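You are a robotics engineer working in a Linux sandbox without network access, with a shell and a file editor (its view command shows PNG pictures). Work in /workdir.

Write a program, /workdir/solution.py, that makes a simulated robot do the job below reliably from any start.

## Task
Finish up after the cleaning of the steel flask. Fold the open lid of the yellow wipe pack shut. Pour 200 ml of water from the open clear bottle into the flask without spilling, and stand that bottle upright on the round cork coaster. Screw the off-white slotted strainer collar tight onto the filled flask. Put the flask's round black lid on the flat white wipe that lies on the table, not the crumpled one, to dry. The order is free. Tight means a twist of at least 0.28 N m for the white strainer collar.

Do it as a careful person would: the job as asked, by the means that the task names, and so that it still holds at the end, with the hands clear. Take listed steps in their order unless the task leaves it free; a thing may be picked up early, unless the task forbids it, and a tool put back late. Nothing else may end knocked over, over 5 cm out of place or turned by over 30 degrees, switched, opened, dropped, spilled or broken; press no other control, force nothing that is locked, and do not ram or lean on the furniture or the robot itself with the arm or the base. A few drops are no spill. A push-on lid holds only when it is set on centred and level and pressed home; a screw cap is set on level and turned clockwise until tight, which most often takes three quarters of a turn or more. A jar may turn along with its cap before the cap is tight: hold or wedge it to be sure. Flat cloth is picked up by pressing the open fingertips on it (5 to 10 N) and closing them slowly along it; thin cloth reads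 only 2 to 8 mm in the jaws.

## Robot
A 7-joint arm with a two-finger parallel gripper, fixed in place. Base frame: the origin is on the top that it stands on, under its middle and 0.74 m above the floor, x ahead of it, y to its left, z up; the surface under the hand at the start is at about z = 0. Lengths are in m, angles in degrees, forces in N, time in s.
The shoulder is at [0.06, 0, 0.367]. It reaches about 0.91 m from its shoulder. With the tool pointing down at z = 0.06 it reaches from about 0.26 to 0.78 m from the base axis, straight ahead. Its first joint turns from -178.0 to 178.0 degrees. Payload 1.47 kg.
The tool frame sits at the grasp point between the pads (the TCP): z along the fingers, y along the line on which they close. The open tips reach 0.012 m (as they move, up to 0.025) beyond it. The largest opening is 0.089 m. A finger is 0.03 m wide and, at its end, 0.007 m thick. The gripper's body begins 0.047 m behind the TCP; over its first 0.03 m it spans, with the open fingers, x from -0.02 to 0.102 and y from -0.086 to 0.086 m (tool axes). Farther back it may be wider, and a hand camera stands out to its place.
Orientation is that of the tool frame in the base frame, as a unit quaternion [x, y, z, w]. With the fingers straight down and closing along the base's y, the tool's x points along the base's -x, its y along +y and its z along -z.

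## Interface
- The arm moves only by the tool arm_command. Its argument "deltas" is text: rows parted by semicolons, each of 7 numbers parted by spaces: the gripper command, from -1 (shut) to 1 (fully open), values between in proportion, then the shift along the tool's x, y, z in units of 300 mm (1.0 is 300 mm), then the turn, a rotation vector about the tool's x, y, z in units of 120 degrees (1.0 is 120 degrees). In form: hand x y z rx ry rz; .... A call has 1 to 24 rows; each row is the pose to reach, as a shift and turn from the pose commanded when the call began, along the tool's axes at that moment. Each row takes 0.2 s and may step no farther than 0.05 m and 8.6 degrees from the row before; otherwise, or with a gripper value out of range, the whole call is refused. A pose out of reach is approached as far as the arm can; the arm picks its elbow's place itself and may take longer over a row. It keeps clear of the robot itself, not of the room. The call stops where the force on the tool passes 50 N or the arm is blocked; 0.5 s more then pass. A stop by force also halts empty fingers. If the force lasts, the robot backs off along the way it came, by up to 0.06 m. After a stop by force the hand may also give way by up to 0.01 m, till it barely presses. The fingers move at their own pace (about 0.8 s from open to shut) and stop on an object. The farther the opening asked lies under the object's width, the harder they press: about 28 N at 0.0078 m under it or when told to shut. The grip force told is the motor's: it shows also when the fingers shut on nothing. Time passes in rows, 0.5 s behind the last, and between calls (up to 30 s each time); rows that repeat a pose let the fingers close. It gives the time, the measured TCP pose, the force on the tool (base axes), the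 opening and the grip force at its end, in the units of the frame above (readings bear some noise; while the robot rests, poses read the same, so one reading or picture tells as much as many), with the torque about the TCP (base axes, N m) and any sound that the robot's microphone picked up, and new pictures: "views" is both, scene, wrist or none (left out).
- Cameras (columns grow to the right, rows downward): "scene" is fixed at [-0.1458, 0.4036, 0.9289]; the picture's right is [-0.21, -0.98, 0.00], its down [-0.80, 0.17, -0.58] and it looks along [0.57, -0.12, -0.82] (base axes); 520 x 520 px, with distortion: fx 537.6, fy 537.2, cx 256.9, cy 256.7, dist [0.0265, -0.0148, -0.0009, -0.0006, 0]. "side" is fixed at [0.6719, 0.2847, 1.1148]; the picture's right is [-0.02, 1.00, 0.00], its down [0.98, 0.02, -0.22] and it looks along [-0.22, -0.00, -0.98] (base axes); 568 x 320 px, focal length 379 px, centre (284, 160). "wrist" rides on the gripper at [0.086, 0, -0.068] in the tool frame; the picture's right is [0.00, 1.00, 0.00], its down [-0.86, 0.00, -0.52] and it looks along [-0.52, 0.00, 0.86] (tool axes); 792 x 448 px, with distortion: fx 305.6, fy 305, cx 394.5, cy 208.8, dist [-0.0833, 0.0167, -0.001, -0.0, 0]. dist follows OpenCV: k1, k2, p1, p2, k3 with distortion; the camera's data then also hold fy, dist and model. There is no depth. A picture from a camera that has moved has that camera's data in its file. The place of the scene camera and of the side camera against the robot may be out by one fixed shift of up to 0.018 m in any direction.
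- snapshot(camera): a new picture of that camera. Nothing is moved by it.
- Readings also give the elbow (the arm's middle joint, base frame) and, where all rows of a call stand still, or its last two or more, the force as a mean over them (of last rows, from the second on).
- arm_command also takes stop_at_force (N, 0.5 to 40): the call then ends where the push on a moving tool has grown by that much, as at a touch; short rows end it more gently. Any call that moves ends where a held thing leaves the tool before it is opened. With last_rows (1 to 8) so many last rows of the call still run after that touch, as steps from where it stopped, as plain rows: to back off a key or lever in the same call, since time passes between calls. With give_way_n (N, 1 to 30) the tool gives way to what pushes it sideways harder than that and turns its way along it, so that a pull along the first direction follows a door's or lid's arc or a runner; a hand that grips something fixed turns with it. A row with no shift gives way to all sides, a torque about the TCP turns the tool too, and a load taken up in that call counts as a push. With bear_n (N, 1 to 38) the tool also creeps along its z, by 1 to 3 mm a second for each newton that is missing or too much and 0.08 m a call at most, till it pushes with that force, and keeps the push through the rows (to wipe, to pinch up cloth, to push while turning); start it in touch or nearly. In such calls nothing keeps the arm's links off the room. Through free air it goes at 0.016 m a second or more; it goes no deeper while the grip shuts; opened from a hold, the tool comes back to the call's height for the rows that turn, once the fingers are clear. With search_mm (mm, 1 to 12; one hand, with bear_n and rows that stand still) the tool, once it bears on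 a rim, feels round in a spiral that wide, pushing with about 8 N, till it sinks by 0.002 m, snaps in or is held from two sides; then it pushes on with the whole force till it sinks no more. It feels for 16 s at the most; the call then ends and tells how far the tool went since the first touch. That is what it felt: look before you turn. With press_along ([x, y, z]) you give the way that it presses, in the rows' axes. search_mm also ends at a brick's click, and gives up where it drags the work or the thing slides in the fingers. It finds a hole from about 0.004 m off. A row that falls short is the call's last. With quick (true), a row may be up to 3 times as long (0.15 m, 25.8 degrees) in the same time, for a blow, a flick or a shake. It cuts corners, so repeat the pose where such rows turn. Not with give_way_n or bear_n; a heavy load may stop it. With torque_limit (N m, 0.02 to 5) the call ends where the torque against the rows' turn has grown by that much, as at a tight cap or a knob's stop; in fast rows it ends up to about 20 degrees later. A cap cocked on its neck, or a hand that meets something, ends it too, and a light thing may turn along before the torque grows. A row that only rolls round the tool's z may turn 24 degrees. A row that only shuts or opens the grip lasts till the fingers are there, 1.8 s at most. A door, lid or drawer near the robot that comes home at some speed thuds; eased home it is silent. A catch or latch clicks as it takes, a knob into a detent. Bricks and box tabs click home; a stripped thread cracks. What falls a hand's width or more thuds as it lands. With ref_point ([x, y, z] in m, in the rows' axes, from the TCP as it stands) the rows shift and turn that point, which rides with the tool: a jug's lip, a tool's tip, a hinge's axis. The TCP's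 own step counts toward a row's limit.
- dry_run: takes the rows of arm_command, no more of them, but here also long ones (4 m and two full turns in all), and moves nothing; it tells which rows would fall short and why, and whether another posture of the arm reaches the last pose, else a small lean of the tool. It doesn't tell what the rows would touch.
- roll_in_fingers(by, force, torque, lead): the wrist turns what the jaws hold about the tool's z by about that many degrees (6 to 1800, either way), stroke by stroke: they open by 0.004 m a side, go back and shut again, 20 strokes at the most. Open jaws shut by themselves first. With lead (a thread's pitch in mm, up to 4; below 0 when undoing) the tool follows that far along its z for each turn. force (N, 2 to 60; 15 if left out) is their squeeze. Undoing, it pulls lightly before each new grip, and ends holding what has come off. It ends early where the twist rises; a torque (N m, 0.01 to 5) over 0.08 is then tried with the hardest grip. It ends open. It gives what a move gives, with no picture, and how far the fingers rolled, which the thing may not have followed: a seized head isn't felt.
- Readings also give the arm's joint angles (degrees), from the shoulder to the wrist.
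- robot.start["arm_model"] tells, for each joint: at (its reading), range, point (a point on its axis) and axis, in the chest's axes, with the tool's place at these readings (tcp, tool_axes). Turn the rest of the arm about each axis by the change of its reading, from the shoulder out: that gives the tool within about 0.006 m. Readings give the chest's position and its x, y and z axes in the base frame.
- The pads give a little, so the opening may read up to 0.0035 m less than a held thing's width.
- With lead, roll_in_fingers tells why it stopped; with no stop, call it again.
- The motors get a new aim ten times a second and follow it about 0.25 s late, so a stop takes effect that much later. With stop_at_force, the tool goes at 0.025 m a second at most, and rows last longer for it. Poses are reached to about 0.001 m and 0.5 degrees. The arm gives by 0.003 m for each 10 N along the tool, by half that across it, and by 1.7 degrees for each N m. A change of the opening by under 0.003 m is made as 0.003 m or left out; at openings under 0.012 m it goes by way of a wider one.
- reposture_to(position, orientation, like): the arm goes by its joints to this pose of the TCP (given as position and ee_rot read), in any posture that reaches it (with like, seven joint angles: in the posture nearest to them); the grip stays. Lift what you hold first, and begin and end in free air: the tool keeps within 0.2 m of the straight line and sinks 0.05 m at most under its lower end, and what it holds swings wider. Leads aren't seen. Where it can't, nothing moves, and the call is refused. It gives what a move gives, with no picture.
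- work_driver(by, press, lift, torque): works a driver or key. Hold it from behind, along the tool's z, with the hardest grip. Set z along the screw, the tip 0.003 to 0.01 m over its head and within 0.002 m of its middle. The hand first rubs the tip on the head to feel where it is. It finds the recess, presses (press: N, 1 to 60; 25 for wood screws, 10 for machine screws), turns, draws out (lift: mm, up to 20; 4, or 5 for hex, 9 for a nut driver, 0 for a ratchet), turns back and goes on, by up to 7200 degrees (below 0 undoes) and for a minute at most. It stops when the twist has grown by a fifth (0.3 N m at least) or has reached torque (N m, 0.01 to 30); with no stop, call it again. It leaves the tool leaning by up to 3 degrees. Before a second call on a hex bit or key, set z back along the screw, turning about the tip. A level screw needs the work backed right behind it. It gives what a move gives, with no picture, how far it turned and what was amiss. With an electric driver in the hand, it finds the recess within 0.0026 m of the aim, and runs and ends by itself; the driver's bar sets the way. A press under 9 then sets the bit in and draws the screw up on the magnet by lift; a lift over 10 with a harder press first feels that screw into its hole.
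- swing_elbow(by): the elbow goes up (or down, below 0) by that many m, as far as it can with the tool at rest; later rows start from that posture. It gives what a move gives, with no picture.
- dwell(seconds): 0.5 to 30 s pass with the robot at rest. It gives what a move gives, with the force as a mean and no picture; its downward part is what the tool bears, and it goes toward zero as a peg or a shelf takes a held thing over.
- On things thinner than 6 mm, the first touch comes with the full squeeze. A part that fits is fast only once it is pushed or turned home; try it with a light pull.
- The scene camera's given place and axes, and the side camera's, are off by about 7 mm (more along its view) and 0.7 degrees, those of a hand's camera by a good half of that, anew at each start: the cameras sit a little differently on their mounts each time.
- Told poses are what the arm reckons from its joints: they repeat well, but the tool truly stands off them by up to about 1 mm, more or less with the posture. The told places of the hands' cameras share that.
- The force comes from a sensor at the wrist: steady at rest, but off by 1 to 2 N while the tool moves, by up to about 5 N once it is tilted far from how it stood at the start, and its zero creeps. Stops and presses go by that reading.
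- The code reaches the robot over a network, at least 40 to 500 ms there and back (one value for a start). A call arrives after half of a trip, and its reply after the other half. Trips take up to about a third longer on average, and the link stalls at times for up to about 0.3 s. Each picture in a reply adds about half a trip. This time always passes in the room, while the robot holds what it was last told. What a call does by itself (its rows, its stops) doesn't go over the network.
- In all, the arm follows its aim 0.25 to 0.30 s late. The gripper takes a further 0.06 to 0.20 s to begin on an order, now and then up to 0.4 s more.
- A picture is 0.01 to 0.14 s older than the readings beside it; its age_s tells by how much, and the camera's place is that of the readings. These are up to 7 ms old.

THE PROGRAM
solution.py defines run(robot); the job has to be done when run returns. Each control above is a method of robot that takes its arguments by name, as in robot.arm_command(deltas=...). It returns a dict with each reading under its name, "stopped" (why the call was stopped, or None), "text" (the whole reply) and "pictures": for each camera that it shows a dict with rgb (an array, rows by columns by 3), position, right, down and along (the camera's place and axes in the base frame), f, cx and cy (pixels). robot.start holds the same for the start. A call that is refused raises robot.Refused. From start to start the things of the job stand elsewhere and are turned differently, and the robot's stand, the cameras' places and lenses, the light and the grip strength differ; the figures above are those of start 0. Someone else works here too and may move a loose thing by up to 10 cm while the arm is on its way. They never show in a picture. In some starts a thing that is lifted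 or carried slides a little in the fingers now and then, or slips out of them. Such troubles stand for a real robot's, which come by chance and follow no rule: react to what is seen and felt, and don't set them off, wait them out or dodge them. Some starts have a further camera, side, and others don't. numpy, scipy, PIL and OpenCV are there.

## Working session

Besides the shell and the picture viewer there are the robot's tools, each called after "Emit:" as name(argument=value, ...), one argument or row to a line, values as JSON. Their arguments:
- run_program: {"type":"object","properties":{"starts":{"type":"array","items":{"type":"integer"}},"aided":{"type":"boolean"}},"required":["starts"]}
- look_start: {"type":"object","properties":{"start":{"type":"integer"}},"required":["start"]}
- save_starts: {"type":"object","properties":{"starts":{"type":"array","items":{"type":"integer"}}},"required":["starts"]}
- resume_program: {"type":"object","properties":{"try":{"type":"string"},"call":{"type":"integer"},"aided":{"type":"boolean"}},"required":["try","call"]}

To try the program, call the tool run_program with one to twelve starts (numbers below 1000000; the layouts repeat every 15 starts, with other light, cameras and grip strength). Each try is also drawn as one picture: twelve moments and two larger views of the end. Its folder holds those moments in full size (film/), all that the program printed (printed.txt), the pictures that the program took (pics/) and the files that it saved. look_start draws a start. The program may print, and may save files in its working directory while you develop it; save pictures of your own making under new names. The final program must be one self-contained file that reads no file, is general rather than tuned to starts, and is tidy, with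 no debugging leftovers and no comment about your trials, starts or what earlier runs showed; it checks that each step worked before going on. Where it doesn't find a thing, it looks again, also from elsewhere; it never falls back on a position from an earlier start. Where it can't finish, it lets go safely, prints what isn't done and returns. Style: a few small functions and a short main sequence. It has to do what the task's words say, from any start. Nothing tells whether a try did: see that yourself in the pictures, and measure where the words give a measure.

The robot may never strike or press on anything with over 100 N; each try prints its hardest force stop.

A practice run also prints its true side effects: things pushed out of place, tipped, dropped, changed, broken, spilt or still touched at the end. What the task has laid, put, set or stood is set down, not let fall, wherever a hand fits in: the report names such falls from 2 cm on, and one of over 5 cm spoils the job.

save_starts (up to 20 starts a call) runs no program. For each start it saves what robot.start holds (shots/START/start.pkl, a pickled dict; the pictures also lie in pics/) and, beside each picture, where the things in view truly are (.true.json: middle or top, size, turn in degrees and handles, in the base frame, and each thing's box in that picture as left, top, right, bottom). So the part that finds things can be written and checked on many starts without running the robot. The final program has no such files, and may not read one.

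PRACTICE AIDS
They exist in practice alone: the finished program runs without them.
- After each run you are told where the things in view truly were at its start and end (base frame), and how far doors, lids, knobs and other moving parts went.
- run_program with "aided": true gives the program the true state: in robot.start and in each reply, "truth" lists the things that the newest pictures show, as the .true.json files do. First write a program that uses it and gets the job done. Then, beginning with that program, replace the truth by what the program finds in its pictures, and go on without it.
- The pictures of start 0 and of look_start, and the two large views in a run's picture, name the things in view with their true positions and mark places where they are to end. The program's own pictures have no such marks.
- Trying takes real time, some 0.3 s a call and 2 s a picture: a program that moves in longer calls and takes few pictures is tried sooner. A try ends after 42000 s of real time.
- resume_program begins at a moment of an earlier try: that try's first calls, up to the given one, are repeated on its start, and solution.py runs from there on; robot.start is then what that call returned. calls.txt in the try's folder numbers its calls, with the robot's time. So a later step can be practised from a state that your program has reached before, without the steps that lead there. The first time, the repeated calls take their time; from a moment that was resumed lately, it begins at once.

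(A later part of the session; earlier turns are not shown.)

```bash
cd /workdir && cat p4_see.py p5_find.py dev_hooks.py build.py
```

```text
from p3_arm import *
# ---------------------------------------------------------------- pictures

EYE = shift(0.086, 0, -0.068) @ spin(Y, -31.14) @ spin(Z, 90.0)
# Straight pieces of an open finger's outline, in the tool frame.
FINGER_EDGES = np.array([[(0.015, 0.0526, -0.011), (0.015, 0.0526, -0.026)], [(0.015, 0.0482, 0.0098), (0.015, 0.0518, 0.0098)],
                         [(-0.007, 0.0444, 0.0104), (0.009, 0.0444, 0.0104)], [(-0.0148, 0.0444, -0.021), (-0.0148, 0.0444, 0.003)]])


class View:
    """One picture, with its lens, its camera's pose (x right, y down, z along) and where the sight is clear."""

    def __init__(self, picture, mount=np.eye(4)):
        self.rgb = picture["rgb"]
        self.told = shift(*picture["position"])
        self.told[:3, :3] = Rotation.from_matrix(np.transpose([picture[axis] for axis in ("right", "down", "along")])).as_matrix()
        self.pose = self.told @ mount
        self.focal = np.array([picture["f"], picture.get("fy", picture["f"])])
        self.middle = np.array([picture["cx"], picture["cy"]])
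        self.dist = np.array(picture.get("dist", np.zeros(5)), float)
        self.clear = np.ones(self.rgb.shape[:2], np.float32)

    def pixels(self, points, camera=None):
        local = apply(np.linalg.inv(self.pose if camera is None else camera), points)
        x, y = np.moveaxis(np.clip(local[..., :2] / np.maximum(local[..., 2:], 1e-3), -2, 2), -1, 0)
        k1, k2, p1, p2, k3 = self.dist
        r = x * x + y * y
        bend = 1 + r * (k1 + r * (k2 + r * k3))
        return self.middle + self.focal * np.stack([x * bend + 2 * p1 * x * y + p2 * (r + 2 * x * x),
                                                    y * bend + 2 * p2 * x * y + p1 * (r + 2 * y * y)], -1)

    def rays(self, pixels):
        """Unit directions through pixels, in the camera's frame."""
        flat = cv2.undistortPointsIter((pixels[:, None] - self.middle) / self.focal, np.eye(3), self.dist, None, None,
                                       (cv2.TERM_CRITERIA_COUNT, 20, 0))[:, 0]
        rays = np.hstack([flat, np.ones((len(flat), 1))])
        return rays / np.linalg.norm(rays, axis=1, keepdims=True)

    def sample(self, points):
        """The colours at a grid of points, and where they are in sight."""
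        pixels = self.pixels(points).astype(np.float32)
        colours = cv2.remap(self.rgb, pixels, None, cv2.INTER_CUBIC, borderMode=cv2.BORDER_REPLICATE)
        return colours, cv2.remap(self.clear, pixels, None, cv2.INTER_NEAREST)

    def hide(self, points):
        cv2.fillConvexPoly(self.clear, cv2.convexHull(self.pixels(points).astype(np.int32)), 0)
        return self

    def hide_hand(self, width):
        cuts = [(0.01, finger_tip(width) + 0.004), (0.022, -0.03), (0.055, -0.052)]
        for side in (-1, 1):
            for pair in (cuts[:2], cuts[1:]):
                corners = [(x, side * (width / 2 + y), z) for out, z in pair for x in (-0.019, 0.019) for y in (-0.004, out)]
                self.hide(apply(self.told @ np.linalg.inv(EYE), np.array(corners)))
        self.clear[-45:] = 0
        return self


def is_table(colours):
    red, green, blue = np.moveaxis(colours.astype(float) + 4, -1, 0)
    return (red > 1.55 * green) & (red > 1.6 * blue)


def is_yellow(colours):
    red, green, blue = np.moveaxis(colours.astype(float) + 4, -1, 0)
    return (1.85 * green > red + blue + 10) & (red > 0.95 * green)


def is_pale(colours):
    return (colours.min(-1) > 85) & (colours.min(-1) > 0.7 * colours.max(-1))


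def is_plain_white(colours):
    grey = colours.min(-1).astype(np.float32)
    even = ndimage.minimum_filter(grey, 3) > 0.88 * ndimage.maximum_filter(grey, 3)
    return (grey > 120) & (grey > 0.75 * colours.max(-1)) & even


def largest(mask):
    labels, _ = ndimage.label(mask)
    return mask & (labels == np.bincount(labels[mask], minlength=1).argmax())


def grid(frame, half, cell):
    """A square of points in the x-y plane of a frame."""
    steps = np.arange(-round(half / cell), round(half / cell) + 1) * cell
    x, y = np.meshgrid(steps, steps, indexing="ij")
    return apply(frame, np.stack([x, y, 0 * x], -1))


# ---------------------------------------------------------------- how the hand's camera truly sits

def matches(views):
    """Spots seen in two views, as rows of both views' numbers and both rays."""
    spots = []
    for view in views:
        keys, looks = cv2.SIFT_create(1500, contrastThreshold=0.012, enable_precise_upscale=True).detectAndCompute(
            cv2.cvtColor(view.rgb, cv2.COLOR_RGB2GRAY), view.clear.astype(np.uint8))
        spots.append((view.rays(np.array([key.pt for key in keys])), looks))
    return np.array([(i, j, *spots[i][0][best.queryIdx], *spots[j][0][best.trainIdx])
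                     for i, j in combinations(range(len(views)), 2)
                     for best, second in cv2.BFMatcher().knnMatch(spots[i][1], spots[j][1], k=2)
                     if best.distance < 0.75 * second.distance])


def ray_misses(views, pairs, mount):
    """By what angle the two rays of each pair miss each other."""
    first, second = (np.array([view.told for view in views]) @ mount)[pairs[:, :2].T.astype(int)]
    a, b = np.einsum("nij,nj->ni", first[:, :3, :3], pairs[:, 2:5]), np.einsum("nij,nj->ni", second[:, :3, :3], pairs[:, 5:])
    base = second[:, :3, 3] - first[:, :3, 3]
    lever = np.hypot(np.linalg.norm(np.cross(base, a), axis=1), np.linalg.norm(np.cross(base, b), axis=1))
    return (base * np.cross(a, b)).sum(1) / (lever + 0.01)


def finger_outline(views):
    """Points on the fingers' edges, the edges' normals in the picture, and the pixels at which they are seen."""
    ends = np.concatenate([FINGER_EDGES, FINGER_EDGES[:, ::-1] * (1, -1, 1)])
    points = np.linspace(ends[:, 0], ends[:, 1], 8, axis=1).reshape(-1, 3)
    along = np.diff(views[0].pixels(ends, EYE), axis=1)[:, 0]
    normals = np.repeat(along[:, ::-1] * (1, -1) / np.linalg.norm(along, axis=1, keepdims=True), 8, 0)
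    grey = cv2.GaussianBlur(np.mean([np.sqrt(view.rgb.max(2), dtype=np.float32) for view in views], 0), (0, 0), 0.8)

    def contrast(pixels):
        outer, inner = (cv2.remap(grey, np.float32(pixels + side * normals), None, cv2.INTER_CUBIC) for side in (1, -1))
        return np.maximum(outer - inner, 0)

    rough = views[0].pixels(points + np.mgrid[-12:12:0.8, -12:12:0.8, -14:14].reshape(3, -1, 1).T.swapaxes(0, 1) / 1000, EYE)
    fine = rough[np.sqrt(contrast(rough)).sum(1).argmax()] + np.linspace(-3, 3, 61)[:, None, None] * normals
    return points, normals, fine[contrast(fine).argmax(0), np.arange(len(points))]


def camera_mount(views):
    """The camera's true pose relative to the told one, from the fingers' outline and spots seen in several views."""
    pairs, (points, normals, pixels) = matches(views), finger_outline(views)
    pairs = pairs[np.abs(ray_misses(views, pairs, np.eye(4))) < 0.025]
    mount_of = lambda x: shift(*x[:3] * 0.004) @ spin(x[3:], 0.4)

    def errors(x):
        off_edge = ((views[0].pixels(points, EYE @ mount_of(x)) - pixels) * normals).sum(1)
        return np.concatenate([off_edge / 0.3, ray_misses(views, pairs, mount_of(x)) / 0.002, x])

    return mount_of(least_squares(errors, least_squares(errors, np.zeros(6), loss="soft_l1").x, loss="cauchy").x)


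def table_height(views, middle, highest):
    """The height of the plane in which the views agree best on the table's grain and on flat things' outlines."""
    def agreement(height, cell):
        points, grains, weights = grid(shift(*middle[:2], height), 0.3, cell), [], []
        for view in views:
            colours, seen = view.sample(points)
            table = cv2.GaussianBlur(np.float32(is_table(colours)), (0, 0), 1.2)
            grey = np.log(colours[..., 0] + np.float32(10))
            grains.append(np.tanh(30 * (cv2.GaussianBlur(grey, (0, 0), 0.8) - cv2.GaussianBlur(grey, (0, 0), 3))) * seen * table)
        return (np.sum(grains, 0) ** 2).sum() / np.sum(np.square(grains)) - 1

    heights = np.arange(highest - 0.45, highest + 0.03, 0.008)
    for cell, span in ((0.005, 0.01), (0.0025, 0.003), (0.0015, 0.0)):
        best = heights[np.argmax([agreement(height, cell) for height in heights])]
        heights = best + np.linspace(-span, span, 11)
    return best - 0.0015
from p4_see import *
# ---------------------------------------------------------------- finding things

# The circles that each round thing shows, as {height: radii}, in the order in which the things are sought.
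CIRCLES = {
    "closed flask": {0.237: (0.0295,), 0.22: (0.0322,)},
    "flask": {0.213: (0.0212, 0.0242), 0.19: (0.0325,)},
    "capped bottle": {0.167: (0.017,)},
    "bottle": {0.179: (0.0158, 0.018), 0.13: (0.0345,)},
    "cup": {0.052: (0.0375, 0.0398)},
    "coaster": {0.005: (0.0502,)},
    "collar": {0.037: (0.0295,), 0.02: (0.0322,)},
    "lid": {0.024: (0.0355,)},
}
CIRCLES_IN_HAND = {"bottle": {0.179: (0.0158, 0.018)}, "collar": {0.037: (0.027, 0.0295), 0.0: (0.0315,)}}
COLOURS = {
    "closed flask": lambda red, green, blue: (green > 0.68 * red) & (red > 75),
    "capped bottle": lambda red, green, blue: blue > red,
    "coaster": lambda red, green, blue: (green > 0.55 * red) & (blue < 0.8 * green),
    "collar": lambda red, green, blue: (green > 0.68 * red) & (red > 75),
    "lid": lambda red, green, blue: (green > 0.68 * red) & (red < 150),
}
SURE, STILL_THERE = 0.36, 0.2


def overlay(views, frame, half, cell):
    """The views laid over each other in a plane: summed edge directions, summed colours, and how many see each cell."""
    points, edges, colours, count = grid(frame, half, cell), 0, 0, 0
    for view in views:
        colour, seen = view.sample(points)
        blur = np.clip(0.7 * np.linalg.norm(view.pose[:3, 3] - frame[:3, 3]) / view.focal[0] / cell, 0.7, 2.0)
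        smooth = cv2.GaussianBlur(np.sqrt(colour, dtype=np.float32), (0, 0), blur)
        slope = np.gradient(smooth, axis=0) + 1j * np.gradient(smooth, axis=1)
        strength = np.linalg.norm(slope, axis=-1) + 1e-6
        edges = edges + (slope ** 2).sum(-1) / (strength * (strength + 0.25 / blur)) * seen
        colours, count = colours + colour * seen[..., None], count + seen
    return edges, colours, count


def outline_score(layer, cell, radii, core=(0.0, 0.0), turn=0.0):
    """For each cell, how well edges follow outlines at these distances round a point, or a turned rectangle, there."""
    edges, _, count = layer
    reach, turning = int((max(radii) + np.hypot(*core)) / cell) + 3, np.exp(1j * np.radians(turn))
    offset = (np.arange(-reach, reach + 1)[:, None] + 1j * np.arange(-reach, reach + 1)) * cell / turning
    beyond = offset - np.clip(offset.real, -core[0], core[0]) - 1j * np.clip(offset.imag, -core[1], core[1])
    weight = sum(np.exp(-((np.abs(beyond) - radius) / cell) ** 2 / 0.7) for radius in radii)
    weight /= weight.sum()
    agreed = fftconvolve(edges, weight * np.exp(-2j * np.angle(beyond * turning)), "same").real
    return agreed / (fftconvolve(count, weight, "same") + 0.15)


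def peak(score, frame, cell):
    """The frame moved to a map's highest point, finer than a cell, and the score there."""
    best = np.array(np.unravel_index(score[1:-1, 1:-1].argmax(), np.array(score.shape) - 2)) + 1
    (_, up, _), (left, top, right), (_, down, _) = score[best[0] - 1:best[0] + 2, best[1] - 1:best[1] + 2]
    fine = np.array([down - up, right - left]) / (2 * (2 * top - np.array([down + up, right + left])) + 1e-9)
    return frame @ shift(*(best + np.clip(fine, -1, 1) - np.array(score.shape) // 2) * cell), top


def find_round(views, name, foot, reach, cell, allowed=lambda points: True, circles=CIRCLES):
    """The likeliest pose of a round thing within reach of foot, and its score."""
    half, scores = reach + 0.055, []
    for height, radii in circles[name].items():
        layer = overlay(views, foot @ shift(z=height), half, cell)
        if not scores:
            colours, count = (cv2.GaussianBlur(part, (0, 0), 0.4 * radii[0] / cell) for part in layer[1:])
        scores.append(outline_score(layer, cell, radii))
    points = grid(foot, half, cell)
    fits = (np.linalg.norm(points - foot[:3, 3], axis=-1) < reach) & allowed(points)
    if name in COLOURS and len(views) > 2:
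        fits &= COLOURS[name](*np.moveaxis(colours, -1, 0) / (count + 1e-6))
    return peak(np.mean(scores, 0) * fits, foot, cell)


def find_pack(views, near, reach, turns):
    """The pose of the wipe pack, from its outline and the outline of the plate on top, and its score."""
    cell, half = 0.0015, reach + 0.13
    body, plate = (overlay(views, near @ shift(z=height), half, cell) for height in (0.02, HINGE_HEIGHT))
    within = np.linalg.norm(grid(np.eye(4), half, cell), axis=-1) < reach
    found = []
    for turn in turns:
        score = (outline_score(body, cell, [0.008], (0.0525, 0.0985), turn) + outline_score(plate, cell, [0.012], (0.017, 0.0375), turn)
                 + outline_score(plate, cell, [0.008], (0.008, 0.0175), turn)) / 3
        pose, score = peak(score * within, near, cell)
        found.append((pose @ spin(Z, turn), score))
    return max(found, key=lambda each: each[1])


def flap_pose(pack, angle):
    """A frame on the flap's hinge, with x along the flap when that is open by angle."""
    return pack @ shift(-HINGE_BACK, 0, HINGE_HEIGHT) @ spin(Y, -angle)


def find_flap(views, packs):
    """Of the pack's possible poses the one with x the way in which its flap shuts, and how far that is open."""
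    def score(pose, angle):
        layer = overlay(views, flap_pose(pose, angle) @ shift(0.028), 0.055, 0.001)
        return outline_score(layer, 0.001, [0.012], (0.016, 0.0355))[53:58, 53:58].max()

    return max(product(packs, range(70, 155, 5)), key=lambda each: score(*each))


def share_seen(views, points, test):
    """At each point, the share of the views that see it in which its colour passes a test."""
    samples = [view.sample(points) for view in views]
    return sum(test(colours) * seen for colours, seen in samples) / np.maximum(1, sum(seen for _, seen in samples))


def hull(mask):
    corners = cv2.convexHull(np.argwhere(mask)[:, ::-1].astype(np.int32))
    return cv2.fillConvexPoly(np.zeros(mask.shape, np.uint8), corners, 1) > 0


def seek_pack(world, views):
    yellow = cv2.GaussianBlur(share_seen(views, world.cells(0.03), is_yellow) * (world.to_rim > 0), (0, 0), 14)
    near = shift(*world.cells()[np.unravel_index(yellow.argmax(), MAP_SIZE)])
    pack, score = find_pack(views, find_pack(views, near, 0.09, np.arange(0, 180, 3.0))[0], 0.006, np.arange(-2, 2.1, 0.5))
    if score > SURE:
        packs = [each for each in (pack, pack @ spin(Z, 180.0)) if each[:3, 0] @ world.at.get("pack", each)[:3, 0] > 0]
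        pack, world.flap = (packs[0], 0) if world.flap == 0 else find_flap(views, packs)
        world.note("pack", pack)


def seek_round(world, views, name):
    """Look for a round thing where it was thought to be, and then all over the table."""
    def allowed(points):
        free = world.lookup(world.to_rim, points) > 0
        for other in world.seen & set(CIRCLES):
            if {name, other} != {"bottle", "coaster"}:
                free &= np.linalg.norm((points - world.at[other][:3, 3])[..., :2], axis=-1) > 0.05
        return free

    for near, reach in [(world.at.get(name), 0.012), (shift(*0.9 * world.middle[:2], world.top), 0.65)]:
        if near is not None:
            pose, score = find_round(views, name, near, reach, 0.002, allowed)
            if score > SURE:
                return world.note(name, find_round(views, name, pose, 0.005, 0.0007)[0])


def seek_wipe(world, views):
    """The flat wipe is what shows pale all round the black lid, or else the widest plain white patch on the table."""
    cells = world.cells(0.001)
    if "lid" in world.seen:
        ring = world.around("lid", 0.06) & ~world.around("lid", 0.04)
        pale = cells[ring & (share_seen(views, cells, is_pale) > 0.5)]
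        if len(pale) > 0.25 * ring.sum() and np.linalg.norm(pale.mean(0) - world["lid"][:3, 3]) < 0.022:
            return world.note("wipe", shift(*pale.mean(0)))
    white = (share_seen(views, cells, is_plain_white) > 0.55) & (world.to_rim > 0) & (world.from_base > 0.22)
    depth = ndimage.distance_transform_edt(white) * CELL
    if depth.max() > 0.038:
        world.note("wipe", shift(*cells[largest(depth > 0.85 * depth.max())].mean(0)))
        world.wipe = ndimage.distance_transform_edt(~largest(depth > 0.02)) * CELL < 0.045


def seek_all(world, views):
    """Find the table's top, the things on it that are not seen yet, and whatever else lies about."""
    table = hull(largest(ndimage.binary_opening(share_seen(views, world.cells(), is_table) > 0.6, iterations=3)))
    world.to_rim = ndimage.distance_transform_edt(table) * CELL
    world.to_edge = ndimage.distance_transform_edt(hull(table | (world.from_base < 0.3))) * CELL
    if "pack" not in world.seen:
        seek_pack(world, views)
    for name in CIRCLES:
        if name not in world.seen and world.may_show(name):
            seek_round(world, views, name)
        if name in world.seen and name not in ("coaster", "lid"):
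            for view in views:
                view.hide(apply(world.at[name], skin(name)))
    if "wipe" not in world.seen:
        seek_wipe(world, views)
    clutter = ndimage.binary_opening(table & (share_seen(views, world.cells(), is_table) == 0)) & ~world.wipe
    for name in world.seen & set(CIRCLES):
        clutter &= ~world.around(name, 0.065 if name == "coaster" else 0.05)
    if "pack" in world.seen:
        clutter &= (np.abs(apply(np.linalg.inv(world.at["pack"]), world.cells())[..., :2]) > (0.075, 0.122)).any(-1)
    world.clutter_height, world.to_clutter = 0.035, ndimage.distance_transform_edt(~clutter) * CELL


def first_guess(scene, top):
    """Roughly where the things are: between the yellow pack and the middle of the scene camera's picture."""
    yellow = np.argwhere(largest(ndimage.binary_opening(is_yellow(scene.rgb), iterations=2)))[:, ::-1]
    pixel = (yellow.mean(0) + scene.middle) / 2 if len(yellow) else scene.middle
    ray = scene.pose[:3, :3] @ scene.rays(pixel[None])[0]
    return scene.pose[:3, 3] + ray * (top - scene.pose[2, 3]) / ray[2]
import sys,time,pickle,traceback
np.set_printoptions(suppress=True,precision=3,linewidth=200)
LOG=open('log.txt','w'); ARM=[None]; CLOSE=[]; T0=time.time()
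def log(*a):
    print('%5.0f'%(ARM[0].reply['t'] if ARM[0] else 0),'#%d'%N[0],*a,file=LOG,flush=True)
N=[0]
def wrap(name,after,owner=None):
    f=getattr(owner,name) if owner else globals()[name]
    def g(*a,**k):
        r=f(*a,**k); after(r,*a,**k); return r
    if owner: setattr(owner,name,g)
    else: globals()[name]=g
def _read(r,arm,reply):
    ARM[0]=arm; N[0]+=1
    if reply.get('heard') or (reply.get('stopped') and 'as was asked' not in reply['stopped']) or 'short' in reply.get('text',''): log('  reply',reply.get('heard'),reply.get('stopped'),'F',arm.force,'w',arm.width,'SHORT' if 'short' in reply.get('text','') else '')
wrap('read',_read,Arm)
def _view(r,arm): N[0]+=1; r.n=N[0]; r.tool=arm.pose
wrap('view',_view,Arm)
def _fr(r,views,name,foot,reach,cell,*a,**k):
    if not k.get('circles') and cell!=0.0007: log('  find',name,len(views),'reach',reach,'score %.2f'%r[1],r[0][:3,3],'d',((r[0]-foot)[:3,3]*1e3).round(1) if reach<.1 else '')
wrap('find_round',_fr)
wrap('find_pack',lambda r,views,near,reach,turns: log('  pack',len(views),'%.2f'%r[1],r[0][:3,3],((r[0]-near)[:3,3]*1e3).round(1)) if reach<.05 else 0)
_confirm=confirm
def confirm(view,world,name):
    CLOSE.append(dict(kind='confirm',view=view,name=name,pose=world.at.get(name))); return _confirm(view,world,name)
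_slide=slide_in_hand
def slide_in_hand(view,name,pose):
    CLOSE.append(dict(kind='slide',view=copy(view),name=name,pose=pose)); CLOSE[-1]['view'].clear=view.clear.copy()
    r=_slide(view,name,pose); log('  slide',name,(pose[:3,:3].T@r[:3,3]*1e3).round(1),'score %.2f'%find_round([view],name,r@pose,.002,.0005,circles=CIRCLES_IN_HAND)[1]); return r
wrap('take_bearings',lambda r,arm,w: (log('top %.4f'%w.top,'middle',w.middle,'mount',gap(np.eye(4),arm.mount)),pickle.dump(arm.mount,open('mount.pkl','wb'))))
def _seek(r,w,views):
    log('seen',{n:w.at[n][:2,3].round(4).tolist() for n in sorted(w.seen)},'flap',w.flap,'views',[v.n for v in views],'real %.0f'%(time.time()-T0))
    cv2.imwrite('map%04d.png'%N[0],np.uint8((w.to_rim>0)*100+(w.to_clutter==0)*155-w.wipe*50)[::-1,::-1])
wrap('seek_all',_seek)
wrap('weigh',lambda r,arm: log('WEIGHT %.1f'%r))
_tip=tip_bottle
def tip_bottle(arm,world,plan,weight,left):
    log('TIP from %.1f to %.1f tilt %.2f'%(weight,left,np.interp(left,*np.transpose(WEIGHT_LEFT_AT_TILT))),'twist %.0f'%plan['twist']); return _tip(arm,world,plan,weight,left)
def _begin(r,arm,world,plans):
    if 'look' not in r: log('plan n',len(plans),'cost %.1f'%r['cost'],'pitch %.0f'%np.degrees(np.arcsin(-r['goal'][2,2].clip(-1,1))),'q',np.degrees(r['first_q']).round(),'real %.0f'%(time.time()-T0))
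wrap('begin',_begin,Arm)
wrap('take',lambda r,arm,g,h: log('  took',g.thing,'w',arm.width) if h>.02 else 0)
wrap('touch_down',lambda r,arm,pose: log('  touch',r,'dz %.1f'%((arm.pose-pose)[2,3]*1e3),'z %.4f'%arm.pose[2,3],'F',arm.force))
wrap('step',lambda r,p,load,turn=0,**k: log('   press',load,turn,'j7 %.0f'%np.degrees(p.arm.q[6]),p.arm.pose[:3,3].round(4).tolist(),'F',(p.arm.force-p.zero_force).round(1),'Tz %.2f'%r,'STOP' if p.arm.reply['stopped'] else ''),Press)
wrap('tighten',lambda r,*a: log('TWIST %.2f'%r))
_letgo=let_go
def let_go(arm,world):
    log('TROUBLE',sys.exc_info()[1],[f.name+':'+str(f.lineno) for f in traceback.extract_tb(sys.exc_info()[2])[2:]]); _letgo(arm,world)
def _step(what,do):
    def g(arm,world):
        log('STEP',what); do(arm,world); g.w=world
        if do.__name__=='pour': print('poured %.0f of %.0f'%(world.poured,world.full_weight))
        if do.__name__=='screw_collar': print('twist %.2f'%world.twist)
    return g
STEPS=tuple((w,_step(w,d),c) for w,d,c in STEPS)
_run=run
def run(robot):
    try: _run(robot)
    finally:
        log('END real %.0f'%(time.time()-T0))
        for c in CLOSE: c['view']=dict(vars(c['view']),clear=c['view'].clear>0)
        pickle.dump(CLOSE,open('close.pkl','wb'))
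import sys,glob,re
parts=[re.sub(r'^from p\d_\w+ import \*\n','',open(f).read()) for f in sorted(glob.glob('/workdir/p[0-9]_*.py'))]
src='\n\n'.join(parts)
open('/workdir/core.py','w').write(src)
if len(sys.argv)>1: src+='\n\n'+open('/workdir/dev_hooks.py').read()+'\n'+'\n'.join(sys.argv[2:])+'\n'
open('/workdir/solution.py','w').write(src); print(len(src.splitlines()),'lines')
```

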